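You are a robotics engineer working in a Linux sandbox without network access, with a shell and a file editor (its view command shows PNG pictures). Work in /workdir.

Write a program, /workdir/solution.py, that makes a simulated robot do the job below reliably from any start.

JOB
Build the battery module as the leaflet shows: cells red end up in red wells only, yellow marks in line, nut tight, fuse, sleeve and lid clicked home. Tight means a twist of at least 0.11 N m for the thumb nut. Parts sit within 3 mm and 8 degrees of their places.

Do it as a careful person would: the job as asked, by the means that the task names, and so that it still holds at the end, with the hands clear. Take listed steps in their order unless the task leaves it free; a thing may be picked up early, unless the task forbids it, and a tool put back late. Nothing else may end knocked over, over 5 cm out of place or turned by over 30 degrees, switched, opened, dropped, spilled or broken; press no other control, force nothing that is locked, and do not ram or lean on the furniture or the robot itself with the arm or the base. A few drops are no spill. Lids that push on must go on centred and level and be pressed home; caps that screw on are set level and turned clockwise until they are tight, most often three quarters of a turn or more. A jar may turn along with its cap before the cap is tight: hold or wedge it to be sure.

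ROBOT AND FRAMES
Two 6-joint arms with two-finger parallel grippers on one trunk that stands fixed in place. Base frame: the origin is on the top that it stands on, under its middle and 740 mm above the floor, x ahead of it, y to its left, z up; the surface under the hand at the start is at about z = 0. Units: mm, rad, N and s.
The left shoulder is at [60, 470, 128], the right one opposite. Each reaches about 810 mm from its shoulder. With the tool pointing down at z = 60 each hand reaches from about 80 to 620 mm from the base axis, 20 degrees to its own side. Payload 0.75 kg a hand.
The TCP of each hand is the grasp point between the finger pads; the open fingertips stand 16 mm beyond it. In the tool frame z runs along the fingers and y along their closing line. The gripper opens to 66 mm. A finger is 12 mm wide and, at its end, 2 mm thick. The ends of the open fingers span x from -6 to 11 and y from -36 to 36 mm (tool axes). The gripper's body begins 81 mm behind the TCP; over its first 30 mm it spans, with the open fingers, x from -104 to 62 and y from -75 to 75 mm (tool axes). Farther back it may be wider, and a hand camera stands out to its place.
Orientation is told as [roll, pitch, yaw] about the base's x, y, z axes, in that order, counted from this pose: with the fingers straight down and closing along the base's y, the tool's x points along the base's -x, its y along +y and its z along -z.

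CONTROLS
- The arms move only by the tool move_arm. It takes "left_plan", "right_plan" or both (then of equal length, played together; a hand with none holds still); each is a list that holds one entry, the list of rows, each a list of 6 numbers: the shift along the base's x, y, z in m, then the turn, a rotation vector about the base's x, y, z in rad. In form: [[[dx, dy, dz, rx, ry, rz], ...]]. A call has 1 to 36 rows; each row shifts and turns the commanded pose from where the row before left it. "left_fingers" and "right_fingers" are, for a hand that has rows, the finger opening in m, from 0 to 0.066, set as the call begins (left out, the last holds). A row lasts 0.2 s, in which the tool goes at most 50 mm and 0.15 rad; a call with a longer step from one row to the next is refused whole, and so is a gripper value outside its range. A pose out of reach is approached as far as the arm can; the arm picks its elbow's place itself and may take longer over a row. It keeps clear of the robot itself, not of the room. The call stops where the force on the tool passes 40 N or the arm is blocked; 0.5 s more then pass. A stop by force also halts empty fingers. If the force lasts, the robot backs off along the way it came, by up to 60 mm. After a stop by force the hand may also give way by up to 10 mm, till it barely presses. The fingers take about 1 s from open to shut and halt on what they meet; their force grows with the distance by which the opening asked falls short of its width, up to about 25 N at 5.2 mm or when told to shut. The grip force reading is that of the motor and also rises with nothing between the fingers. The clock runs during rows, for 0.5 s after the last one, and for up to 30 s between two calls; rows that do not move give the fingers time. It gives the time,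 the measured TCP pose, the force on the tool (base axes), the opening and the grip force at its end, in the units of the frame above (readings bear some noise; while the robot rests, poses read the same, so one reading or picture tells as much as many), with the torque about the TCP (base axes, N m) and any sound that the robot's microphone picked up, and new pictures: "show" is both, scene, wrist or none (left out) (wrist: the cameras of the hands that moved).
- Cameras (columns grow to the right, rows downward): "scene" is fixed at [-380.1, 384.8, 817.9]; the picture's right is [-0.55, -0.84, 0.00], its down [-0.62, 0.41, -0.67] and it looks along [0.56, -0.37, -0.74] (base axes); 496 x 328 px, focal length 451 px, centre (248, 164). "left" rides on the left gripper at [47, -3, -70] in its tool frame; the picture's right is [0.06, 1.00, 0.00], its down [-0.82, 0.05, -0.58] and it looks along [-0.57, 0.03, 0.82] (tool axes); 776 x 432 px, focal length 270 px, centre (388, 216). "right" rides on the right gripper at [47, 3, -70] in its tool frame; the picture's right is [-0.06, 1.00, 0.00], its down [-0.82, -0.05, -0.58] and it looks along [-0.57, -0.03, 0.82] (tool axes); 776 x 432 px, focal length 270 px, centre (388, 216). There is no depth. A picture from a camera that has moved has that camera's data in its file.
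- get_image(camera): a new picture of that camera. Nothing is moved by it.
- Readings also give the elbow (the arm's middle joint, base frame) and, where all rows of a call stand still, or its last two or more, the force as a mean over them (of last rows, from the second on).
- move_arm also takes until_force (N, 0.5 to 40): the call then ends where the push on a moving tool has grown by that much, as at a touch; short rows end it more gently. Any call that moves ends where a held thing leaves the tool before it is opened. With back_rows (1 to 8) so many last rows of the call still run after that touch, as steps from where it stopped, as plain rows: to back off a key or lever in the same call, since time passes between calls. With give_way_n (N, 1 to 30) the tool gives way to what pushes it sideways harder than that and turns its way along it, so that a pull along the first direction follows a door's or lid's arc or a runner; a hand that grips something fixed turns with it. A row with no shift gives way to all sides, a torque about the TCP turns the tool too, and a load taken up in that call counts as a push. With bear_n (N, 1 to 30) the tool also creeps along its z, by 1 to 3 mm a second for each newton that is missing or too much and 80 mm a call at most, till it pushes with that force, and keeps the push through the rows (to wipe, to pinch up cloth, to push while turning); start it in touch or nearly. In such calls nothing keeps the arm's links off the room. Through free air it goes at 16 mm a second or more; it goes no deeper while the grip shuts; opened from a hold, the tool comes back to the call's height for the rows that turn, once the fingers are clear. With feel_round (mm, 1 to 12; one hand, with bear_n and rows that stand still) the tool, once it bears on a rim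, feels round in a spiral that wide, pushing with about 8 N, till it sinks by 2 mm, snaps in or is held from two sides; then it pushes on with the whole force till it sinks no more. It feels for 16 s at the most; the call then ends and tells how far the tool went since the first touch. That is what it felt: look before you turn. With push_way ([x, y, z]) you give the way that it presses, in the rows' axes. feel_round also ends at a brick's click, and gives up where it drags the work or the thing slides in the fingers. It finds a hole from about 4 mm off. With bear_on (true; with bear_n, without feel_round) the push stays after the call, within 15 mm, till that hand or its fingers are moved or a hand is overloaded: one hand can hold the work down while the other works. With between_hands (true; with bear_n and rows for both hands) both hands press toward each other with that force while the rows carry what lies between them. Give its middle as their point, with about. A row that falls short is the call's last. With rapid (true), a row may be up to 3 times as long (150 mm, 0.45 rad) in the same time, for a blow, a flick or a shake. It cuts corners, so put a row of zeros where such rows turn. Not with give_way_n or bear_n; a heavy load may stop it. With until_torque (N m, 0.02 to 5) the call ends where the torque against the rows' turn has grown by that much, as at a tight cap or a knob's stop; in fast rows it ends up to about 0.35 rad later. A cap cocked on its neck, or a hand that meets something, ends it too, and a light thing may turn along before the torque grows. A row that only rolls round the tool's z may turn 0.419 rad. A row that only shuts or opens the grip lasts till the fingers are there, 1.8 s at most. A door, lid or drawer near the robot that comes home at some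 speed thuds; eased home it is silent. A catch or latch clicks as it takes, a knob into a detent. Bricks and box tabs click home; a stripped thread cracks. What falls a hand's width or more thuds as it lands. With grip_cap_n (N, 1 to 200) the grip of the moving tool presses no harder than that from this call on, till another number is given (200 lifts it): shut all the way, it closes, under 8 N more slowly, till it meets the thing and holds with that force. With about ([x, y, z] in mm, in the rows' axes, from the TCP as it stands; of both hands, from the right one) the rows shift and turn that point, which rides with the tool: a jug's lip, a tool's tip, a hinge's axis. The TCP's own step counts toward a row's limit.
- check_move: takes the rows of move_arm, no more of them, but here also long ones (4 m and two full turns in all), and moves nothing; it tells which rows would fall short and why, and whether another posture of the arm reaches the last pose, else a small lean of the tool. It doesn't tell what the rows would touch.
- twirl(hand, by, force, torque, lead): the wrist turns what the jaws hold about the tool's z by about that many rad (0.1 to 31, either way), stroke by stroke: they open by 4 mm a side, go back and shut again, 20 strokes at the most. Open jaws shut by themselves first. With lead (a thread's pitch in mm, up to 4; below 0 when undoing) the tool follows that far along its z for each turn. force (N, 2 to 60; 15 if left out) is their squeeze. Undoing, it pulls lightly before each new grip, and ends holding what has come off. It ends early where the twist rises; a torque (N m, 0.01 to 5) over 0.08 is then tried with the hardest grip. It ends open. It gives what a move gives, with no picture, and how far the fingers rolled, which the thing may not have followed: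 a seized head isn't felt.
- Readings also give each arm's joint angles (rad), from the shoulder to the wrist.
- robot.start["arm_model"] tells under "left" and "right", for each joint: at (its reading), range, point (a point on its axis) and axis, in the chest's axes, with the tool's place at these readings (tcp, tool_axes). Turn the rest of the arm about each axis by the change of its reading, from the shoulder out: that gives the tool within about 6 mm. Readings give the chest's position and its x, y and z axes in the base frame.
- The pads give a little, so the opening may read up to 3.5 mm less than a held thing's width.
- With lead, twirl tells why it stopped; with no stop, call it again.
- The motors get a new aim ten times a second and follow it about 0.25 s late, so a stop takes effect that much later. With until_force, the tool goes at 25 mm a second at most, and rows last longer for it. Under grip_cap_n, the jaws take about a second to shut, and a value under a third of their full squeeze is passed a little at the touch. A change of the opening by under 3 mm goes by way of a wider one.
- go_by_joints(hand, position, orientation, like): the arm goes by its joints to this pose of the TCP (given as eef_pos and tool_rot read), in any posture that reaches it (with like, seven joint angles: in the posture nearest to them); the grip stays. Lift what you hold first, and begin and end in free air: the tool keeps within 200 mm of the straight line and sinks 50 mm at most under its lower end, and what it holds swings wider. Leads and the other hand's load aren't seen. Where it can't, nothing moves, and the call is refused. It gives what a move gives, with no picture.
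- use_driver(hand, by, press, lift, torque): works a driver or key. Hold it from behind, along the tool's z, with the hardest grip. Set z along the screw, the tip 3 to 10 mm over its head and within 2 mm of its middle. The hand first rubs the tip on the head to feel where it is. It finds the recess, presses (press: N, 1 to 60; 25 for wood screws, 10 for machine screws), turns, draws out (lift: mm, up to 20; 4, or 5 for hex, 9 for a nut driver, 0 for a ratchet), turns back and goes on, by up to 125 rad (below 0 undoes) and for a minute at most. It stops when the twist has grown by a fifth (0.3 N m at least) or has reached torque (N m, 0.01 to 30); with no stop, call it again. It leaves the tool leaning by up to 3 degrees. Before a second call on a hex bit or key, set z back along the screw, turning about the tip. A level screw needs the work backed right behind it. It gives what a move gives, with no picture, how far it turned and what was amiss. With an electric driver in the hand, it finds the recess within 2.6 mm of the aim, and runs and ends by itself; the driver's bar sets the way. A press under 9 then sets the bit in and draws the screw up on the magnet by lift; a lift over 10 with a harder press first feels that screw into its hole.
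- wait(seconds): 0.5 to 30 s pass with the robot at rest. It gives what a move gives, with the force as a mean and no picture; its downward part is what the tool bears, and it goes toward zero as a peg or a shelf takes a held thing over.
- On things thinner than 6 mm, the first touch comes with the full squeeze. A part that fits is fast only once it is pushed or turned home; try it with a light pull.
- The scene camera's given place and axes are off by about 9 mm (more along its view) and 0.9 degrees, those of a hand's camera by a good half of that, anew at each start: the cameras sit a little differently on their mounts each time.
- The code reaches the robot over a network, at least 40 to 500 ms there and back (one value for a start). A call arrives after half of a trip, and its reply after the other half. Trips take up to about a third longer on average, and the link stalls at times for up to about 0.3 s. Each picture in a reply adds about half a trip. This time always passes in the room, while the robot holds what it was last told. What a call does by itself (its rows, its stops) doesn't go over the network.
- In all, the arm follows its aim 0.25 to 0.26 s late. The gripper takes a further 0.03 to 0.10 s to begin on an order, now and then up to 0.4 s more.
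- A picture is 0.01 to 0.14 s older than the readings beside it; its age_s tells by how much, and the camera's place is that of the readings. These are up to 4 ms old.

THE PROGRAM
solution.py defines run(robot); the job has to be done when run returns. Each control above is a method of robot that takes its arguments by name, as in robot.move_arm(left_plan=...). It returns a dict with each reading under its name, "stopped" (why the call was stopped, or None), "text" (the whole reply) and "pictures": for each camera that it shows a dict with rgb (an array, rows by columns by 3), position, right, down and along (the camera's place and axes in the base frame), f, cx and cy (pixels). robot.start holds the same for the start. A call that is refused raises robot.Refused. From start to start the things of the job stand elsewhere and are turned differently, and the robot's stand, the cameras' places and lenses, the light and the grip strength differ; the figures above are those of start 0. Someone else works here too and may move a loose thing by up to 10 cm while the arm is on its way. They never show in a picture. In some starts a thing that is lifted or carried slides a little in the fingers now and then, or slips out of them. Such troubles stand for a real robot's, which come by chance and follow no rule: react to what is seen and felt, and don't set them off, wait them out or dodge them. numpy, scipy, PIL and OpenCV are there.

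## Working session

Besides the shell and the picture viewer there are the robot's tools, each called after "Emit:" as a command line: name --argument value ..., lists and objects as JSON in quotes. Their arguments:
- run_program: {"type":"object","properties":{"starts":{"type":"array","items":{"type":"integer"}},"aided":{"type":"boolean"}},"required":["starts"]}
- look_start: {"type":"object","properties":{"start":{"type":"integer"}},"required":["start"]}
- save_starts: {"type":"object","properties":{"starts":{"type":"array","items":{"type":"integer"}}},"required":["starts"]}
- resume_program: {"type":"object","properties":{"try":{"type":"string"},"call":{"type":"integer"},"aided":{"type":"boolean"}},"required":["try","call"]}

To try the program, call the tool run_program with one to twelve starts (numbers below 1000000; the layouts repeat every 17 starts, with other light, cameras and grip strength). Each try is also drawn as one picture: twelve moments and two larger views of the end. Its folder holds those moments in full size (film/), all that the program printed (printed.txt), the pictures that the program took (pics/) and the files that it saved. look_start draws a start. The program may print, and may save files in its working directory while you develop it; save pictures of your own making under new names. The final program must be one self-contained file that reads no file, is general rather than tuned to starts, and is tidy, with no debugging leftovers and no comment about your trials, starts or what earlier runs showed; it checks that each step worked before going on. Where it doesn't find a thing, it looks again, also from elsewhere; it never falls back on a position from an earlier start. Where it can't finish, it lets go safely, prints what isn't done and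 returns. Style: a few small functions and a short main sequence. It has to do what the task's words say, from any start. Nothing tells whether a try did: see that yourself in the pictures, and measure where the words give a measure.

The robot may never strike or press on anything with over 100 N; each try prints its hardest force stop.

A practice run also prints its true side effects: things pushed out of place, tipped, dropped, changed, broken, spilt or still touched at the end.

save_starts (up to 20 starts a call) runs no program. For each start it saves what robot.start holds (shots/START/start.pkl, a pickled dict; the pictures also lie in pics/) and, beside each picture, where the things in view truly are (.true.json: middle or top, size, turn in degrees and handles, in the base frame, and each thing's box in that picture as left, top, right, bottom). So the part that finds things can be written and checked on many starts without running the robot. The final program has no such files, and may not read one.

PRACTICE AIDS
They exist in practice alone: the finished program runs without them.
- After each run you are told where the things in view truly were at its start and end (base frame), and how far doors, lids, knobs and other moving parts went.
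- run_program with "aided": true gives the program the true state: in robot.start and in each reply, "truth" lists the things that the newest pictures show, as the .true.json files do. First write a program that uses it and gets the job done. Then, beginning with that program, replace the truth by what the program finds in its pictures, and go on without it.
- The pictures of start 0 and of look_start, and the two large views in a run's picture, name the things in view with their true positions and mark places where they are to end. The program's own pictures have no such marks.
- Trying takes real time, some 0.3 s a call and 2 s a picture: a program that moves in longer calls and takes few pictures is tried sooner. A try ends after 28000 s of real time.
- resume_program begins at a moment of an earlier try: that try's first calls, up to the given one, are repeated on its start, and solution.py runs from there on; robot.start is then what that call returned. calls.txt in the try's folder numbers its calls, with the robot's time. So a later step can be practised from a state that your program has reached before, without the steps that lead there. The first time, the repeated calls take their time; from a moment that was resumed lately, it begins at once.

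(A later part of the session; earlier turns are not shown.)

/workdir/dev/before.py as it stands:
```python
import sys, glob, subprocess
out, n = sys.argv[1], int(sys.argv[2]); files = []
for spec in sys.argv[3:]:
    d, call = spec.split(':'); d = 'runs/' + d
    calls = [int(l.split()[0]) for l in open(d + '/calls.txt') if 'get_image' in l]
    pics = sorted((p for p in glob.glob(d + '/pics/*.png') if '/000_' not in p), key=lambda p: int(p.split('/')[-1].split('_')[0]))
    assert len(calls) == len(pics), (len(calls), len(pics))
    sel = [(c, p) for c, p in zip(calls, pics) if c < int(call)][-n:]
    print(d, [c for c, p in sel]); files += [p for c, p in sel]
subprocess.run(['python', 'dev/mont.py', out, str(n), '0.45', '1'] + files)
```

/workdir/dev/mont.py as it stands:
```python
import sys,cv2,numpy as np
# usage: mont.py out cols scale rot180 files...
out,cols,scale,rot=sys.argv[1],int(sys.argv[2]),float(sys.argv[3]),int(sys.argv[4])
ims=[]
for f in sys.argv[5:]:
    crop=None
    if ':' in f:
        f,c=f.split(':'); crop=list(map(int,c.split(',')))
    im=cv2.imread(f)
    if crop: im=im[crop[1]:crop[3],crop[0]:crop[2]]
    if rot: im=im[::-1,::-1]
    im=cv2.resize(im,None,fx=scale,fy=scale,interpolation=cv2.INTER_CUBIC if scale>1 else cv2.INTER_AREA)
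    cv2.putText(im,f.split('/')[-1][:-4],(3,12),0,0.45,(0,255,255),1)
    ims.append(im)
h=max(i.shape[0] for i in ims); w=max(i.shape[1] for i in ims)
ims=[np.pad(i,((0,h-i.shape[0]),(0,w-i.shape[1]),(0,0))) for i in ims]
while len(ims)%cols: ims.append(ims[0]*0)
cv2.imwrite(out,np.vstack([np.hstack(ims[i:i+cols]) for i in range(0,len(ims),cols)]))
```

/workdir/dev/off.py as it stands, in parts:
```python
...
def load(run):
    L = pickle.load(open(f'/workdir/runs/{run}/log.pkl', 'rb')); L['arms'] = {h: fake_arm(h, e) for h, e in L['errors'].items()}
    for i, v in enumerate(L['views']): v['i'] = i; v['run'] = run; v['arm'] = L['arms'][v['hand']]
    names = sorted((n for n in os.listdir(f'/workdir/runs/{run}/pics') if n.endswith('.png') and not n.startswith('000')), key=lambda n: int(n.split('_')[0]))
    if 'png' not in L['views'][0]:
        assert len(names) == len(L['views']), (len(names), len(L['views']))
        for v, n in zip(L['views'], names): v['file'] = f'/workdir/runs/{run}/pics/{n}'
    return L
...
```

View /workdir/tmp/m1.png

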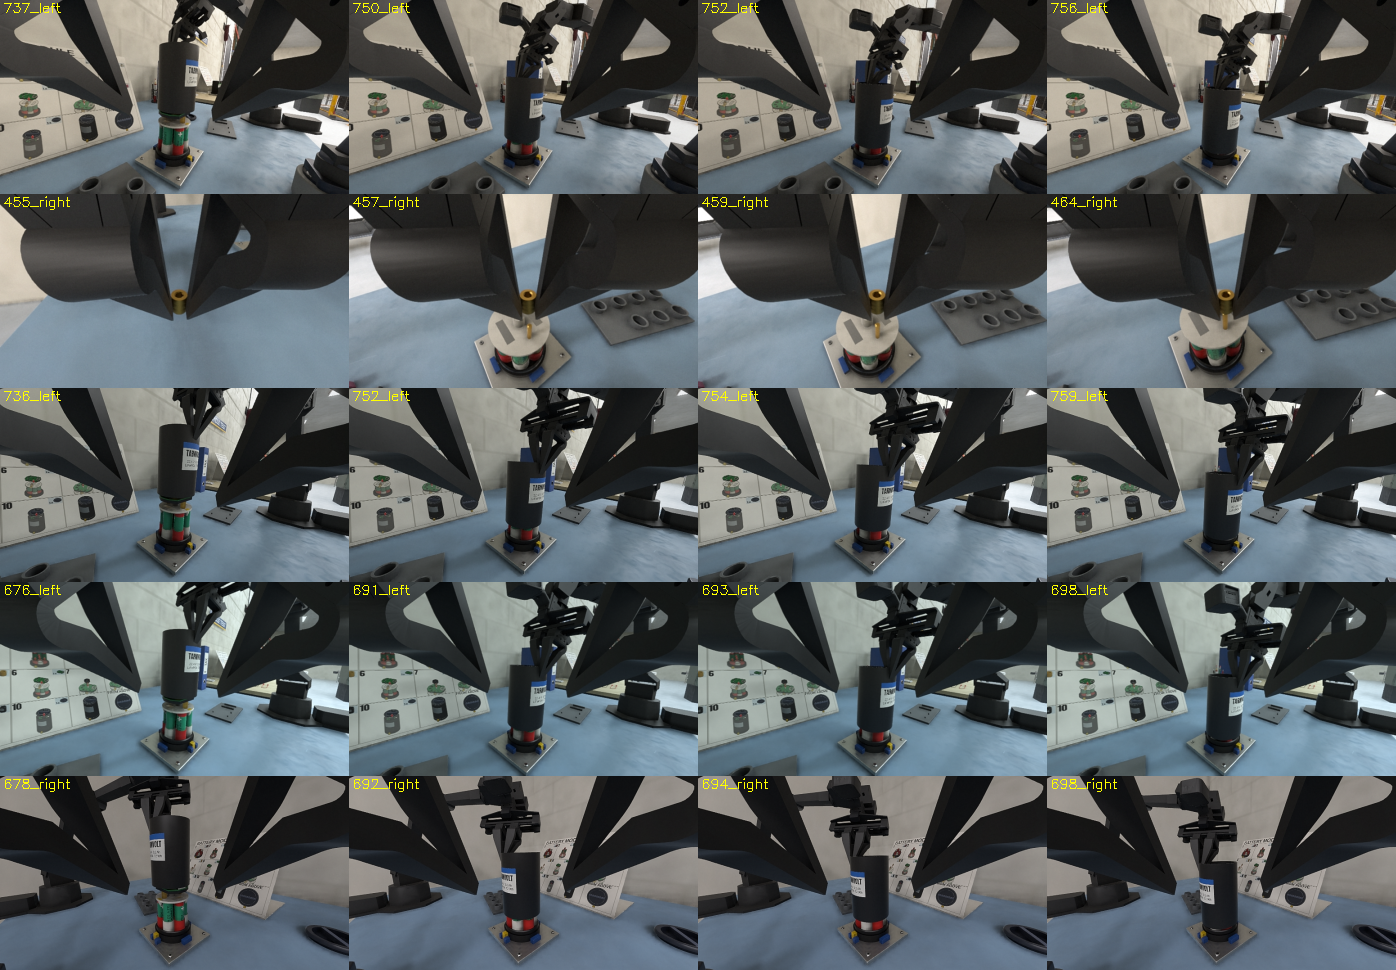

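View /workdir/tmp/m2.png

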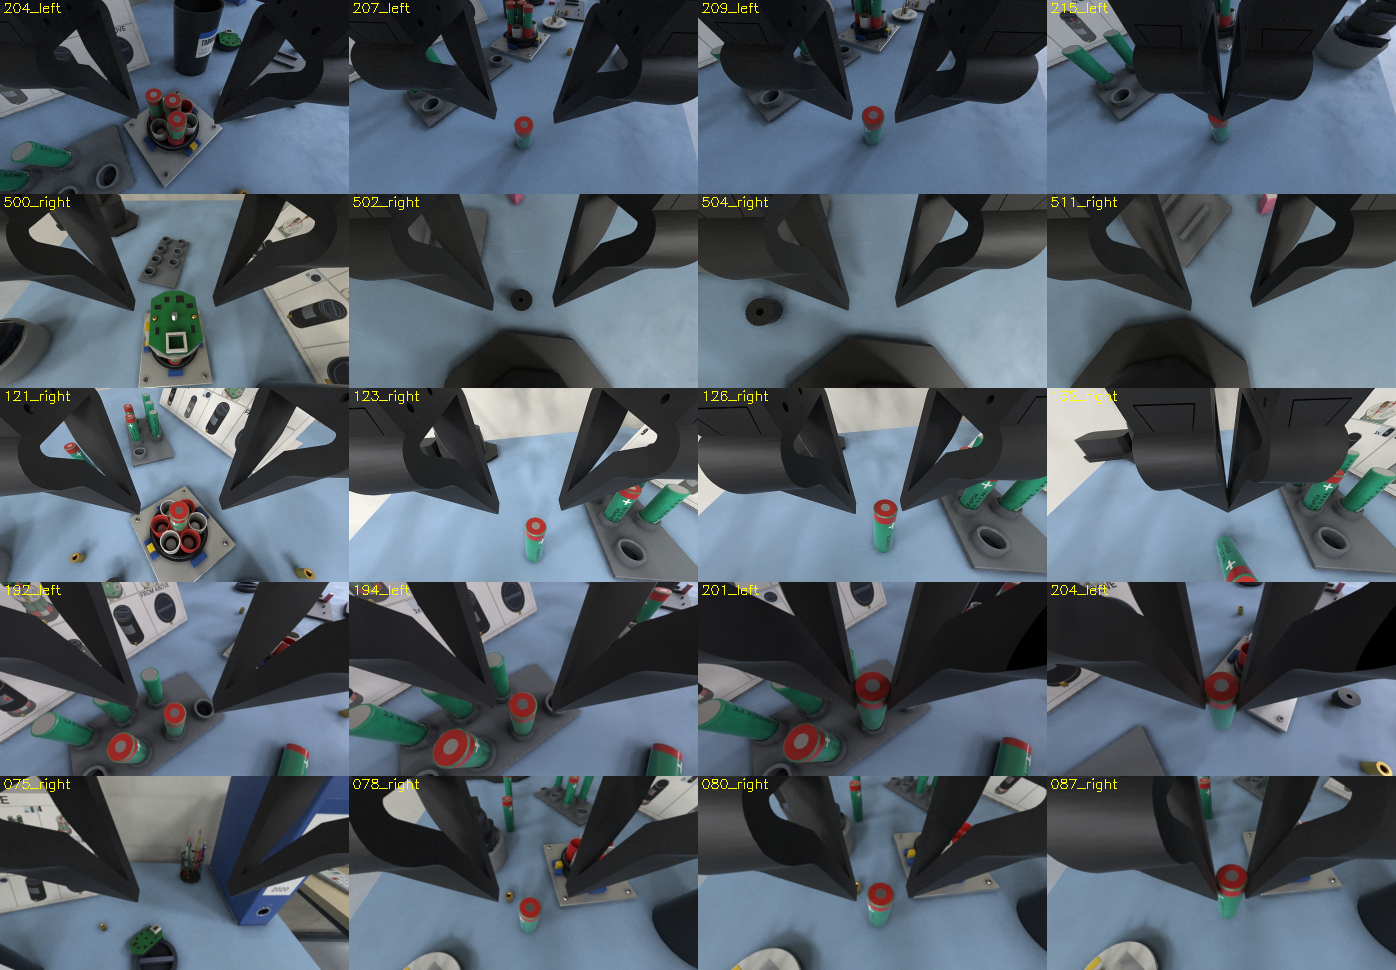

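```bash
cd /workdir && cat > dev/inner.py <<'EOF'
import sys, glob, json, cv2, numpy as np
FOOT = {15:(285,100),16:(285,50),0:(235,-50),1:(285,50),2:(285,50),3:(235,0),4:(285,0),5:(235,-150),6:(285,0),7:(285,-100),8:(285,0),9:(185,-50),10:(285,0),11:(285,-50),12:(285,-50),13:(235,0),14:(285,-50)}
def tcp(j, hand):
    s = 1 if hand == 'left' else -1
    C = np.c_[j['right'], j['down'], j['along']]; M = np.c_[[.06*s,1,0],[-.82,.05*s,-.58],[-.57,.03*s,.82]]
    return np.array(j['position']) - C @ M.T @ [47, -3*s, -70]
def crop(p, j, point, r, label):
    d = np.array(point) - j['position']; z = d @ j['along']
    u, v, h = j['cx'] + j['f'] * (d @ j['right']) / z, j['cy'] + j['f'] * (d @ j['down']) / z, j['f'] * r / z
    k = 80 / h
    im = cv2.warpAffine(cv2.imread(p), np.array([[-k, 0, 80 + k*u], [0, -k, 80 + k*v]]), (160, 160), flags=cv2.INTER_CUBIC)
    cv2.putText(im, label, (2, 12), 0, .45, (0, 255, 255), 1); return im
rows = []
for d in sorted(glob.glob(f'runs/{sys.argv[1]}_*')):
    n = int(d.split('start')[1]); foot = FOOT[n % 17]
    pics = sorted((p for p in glob.glob(d + '/pics/*.png') if '/000_' not in p), key=lambda p: int(p.split('/')[-1].split('_')[0]))
    js = [json.load(open(p[:-4] + '.json')) for p in pics]
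    T = [tcp(j, p.split('_')[-1][:-4]) for p, j in zip(pics, js)]
    near = [np.linalg.norm(t[:2] - foot) < 60 for t in T]
    ends = [i for i in range(33, len(T) - 1) if near[i] and near[i-1] and near[i-2] and not near[i+1]]
    print(n, len(ends))
    rows.append(np.hstack([crop(pics[ends[k]], js[ends[k]], (*foot, z), 62, f'{n}/{k+1}') for k, z in ((6, 80), (9, 95), (10, 110), (12, 125))]))
cv2.imwrite(sys.argv[2], np.hstack([np.vstack(rows[:6]), np.vstack(rows[6:])]))
EOF
python dev/inner.py 059 tmp/i1.png; python dev/inner.py 058 tmp/i2.png
```

```text
112 13
113 13
114 13
115 13
116 13
117 13
118 13
119 13
120 14
121 13
122 13
123 14
100 13
101 13
102 13
103 13
104 13
105 13
106 14
107 13
108 14
109 13
110 14
111 13
```

View /workdir/tmp/i1.png

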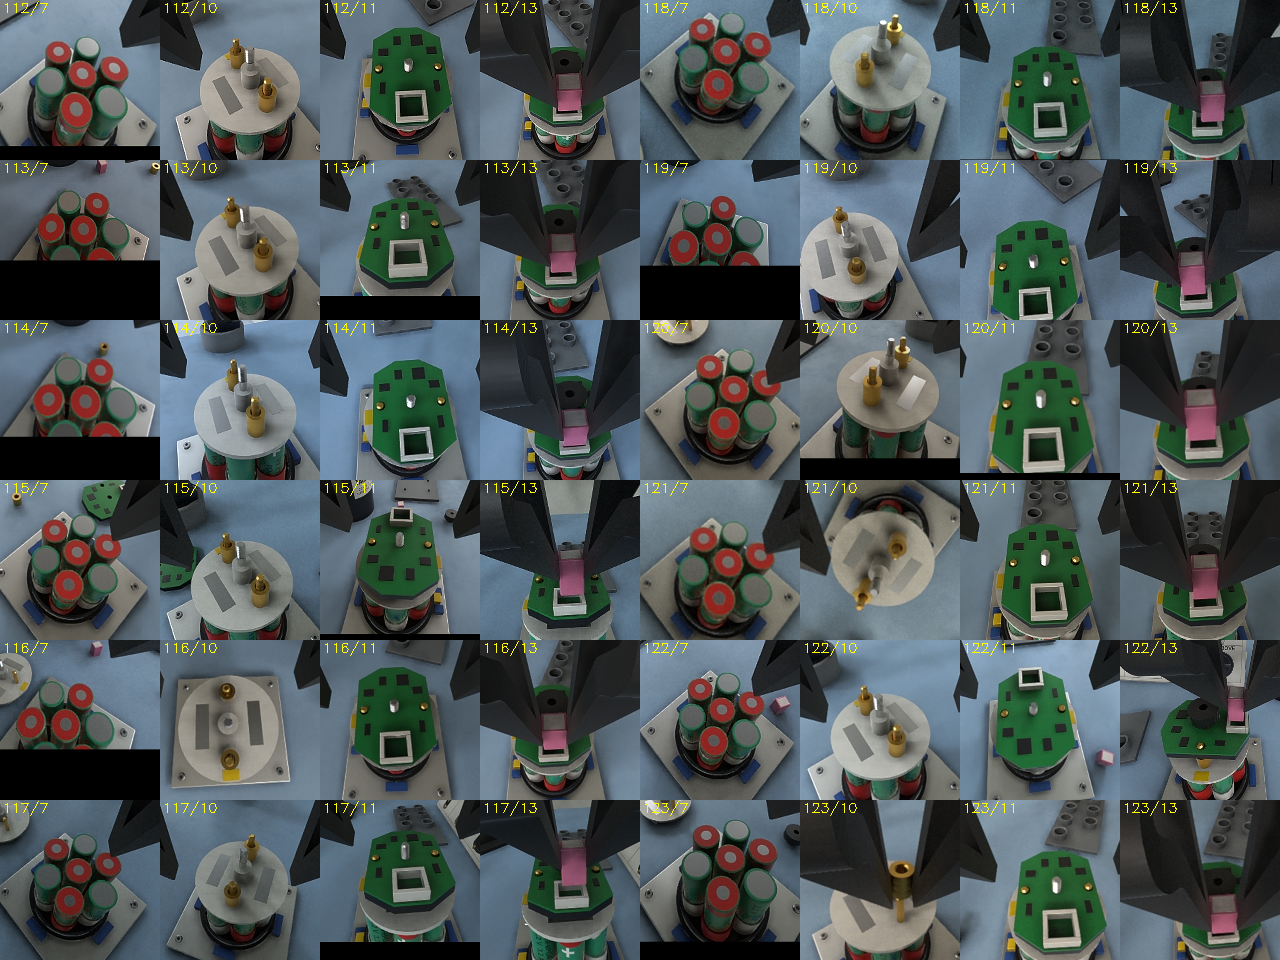

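View /workdir/tmp/i2.png

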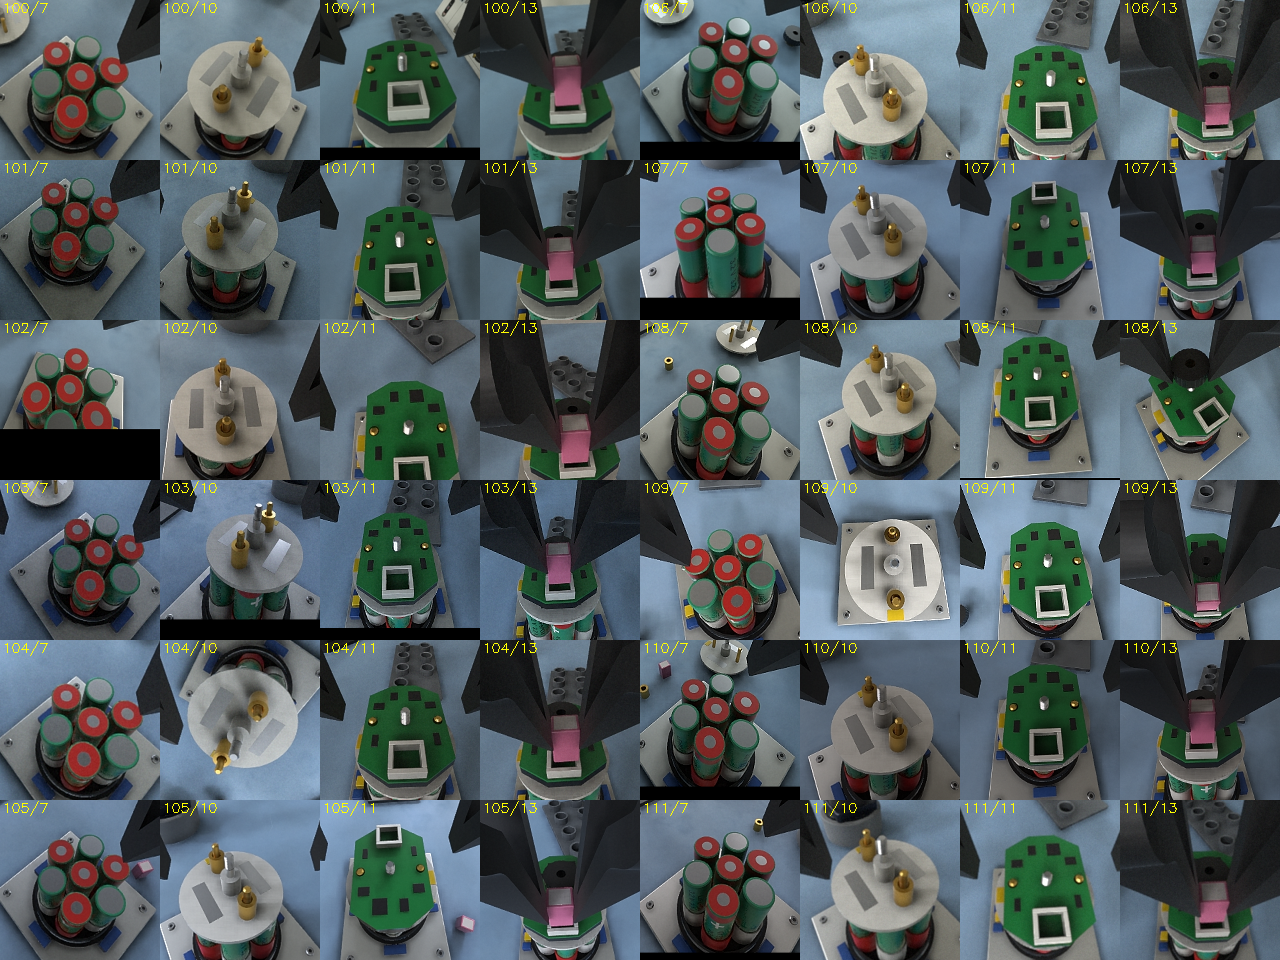

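```bash
cd /workdir && python3 dev/before.py tmp/m1.png 4 059_start123:475 059_start123:500 059_start123:775 059_start120:775 058_start111:140 058_start109:250; sed -n 417,430p runs/059_start123/calls.txt | tr '\n' ';'; echo; sed -n 700,716p runs/059_start123/calls.txt | tr '\n' ';'; echo; sed -n 756,795p runs/059_start123/calls.txt | awk '{printf "%s%s ", $1, substr($4,1,1)}'
```

```text
runs/059_start123 [467, 469, 471, 473]
runs/059_start123 [484, 486, 488, 491]
runs/059_start123 [764, 770, 772, 774]
runs/059_start120 [762, 765, 767, 773]
runs/058_start111 [125, 128, 130, 138]
runs/058_start109 [236, 242, 245, 247]
417 681.5 s move_arm;418 682.8 s move_arm;419 683.1 s get_image;420 684.6 s move_arm;421 685.8 s move_arm;422 686.9 s move_arm;423 688.2 s move_arm;424 689.6 s move_arm;425 690.5 s move_arm;426 691.6 s move_arm;427 697.8 s move_arm;428 702.7 s move_arm;429 703.0 s get_image;430 708.0 s move_arm;
700 1261.7 s move_arm;701 1263.1 s move_arm;702 1263.3 s get_image;703 1264.9 s move_arm;704 1266.0 s move_arm;705 1267.2 s move_arm;706 1268.3 s move_arm;707 1269.6 s move_arm;708 1270.8 s move_arm;709 1272.1 s move_arm;710 1274.0 s move_arm;711 1275.3 s move_arm;712 1279.3 s move_arm;713 1284.1 s move_arm;714 1289.2 s move_arm;715 1289.5 s get_image;716 1294.5 s move_arm;
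756m 757g 758m 759g 760m 761m 762g 763m 764g 765m 766m 767m 768m 769m 770g 771m 772g 773m 774g 775m 776m 777g 778m 779m 780m 781m 782m 783m 784m 785m 786m 787m 788m 789m 790m 791m 792m 793m 794m 795m 
```

View /workdir/tmp/m1.png

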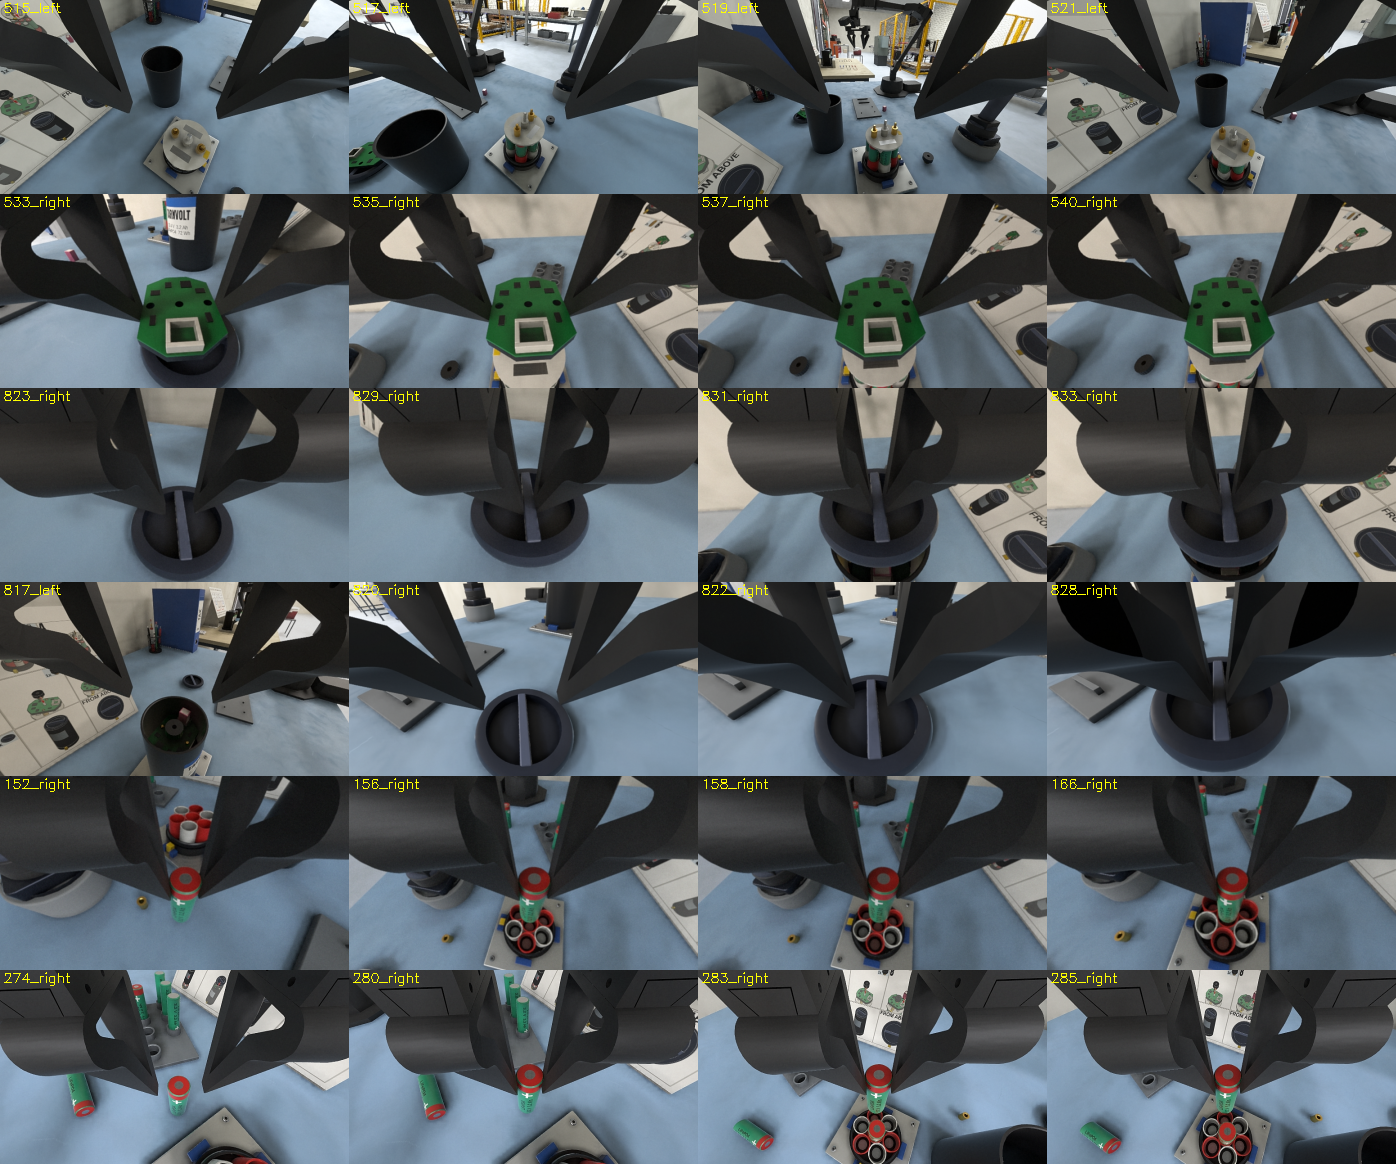

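```bash
cd /workdir && cmp solution.py runs/059_start123/solution.py && cmp solution.py runs/058_start100/solution.py && echo same; grep -n -i -E "trial|earlier|debug|truth|open\(|pickle|start [0-9]|run [0-9]" solution.py; grep -n "#" solution.py | grep -v "# -----" | cut -c1-150
```

```text
same
127:# each paint in the shade and in full light; the table's also stands for any background
500:    # camera mount, joint zeros and stand, in mm and mrad
569:        # reckoned from the shoulder's torque alone, the upward force is spared the other joints' friction
729:# proof: the share of its edges that a picture has to show before a part is believed to be there
732:# place: the part's pose in its host's frame; entry: how far above that place it is first guided
793:# ways in which a part may rest, each with the mrad by which it may be tilted further
820:# holds on the lid's rim together with the sleeve's wall
1191:# how far off a pose may be, in mm and mrad
1503:# offsets to try at a mouth: along x and y, and a turn
```

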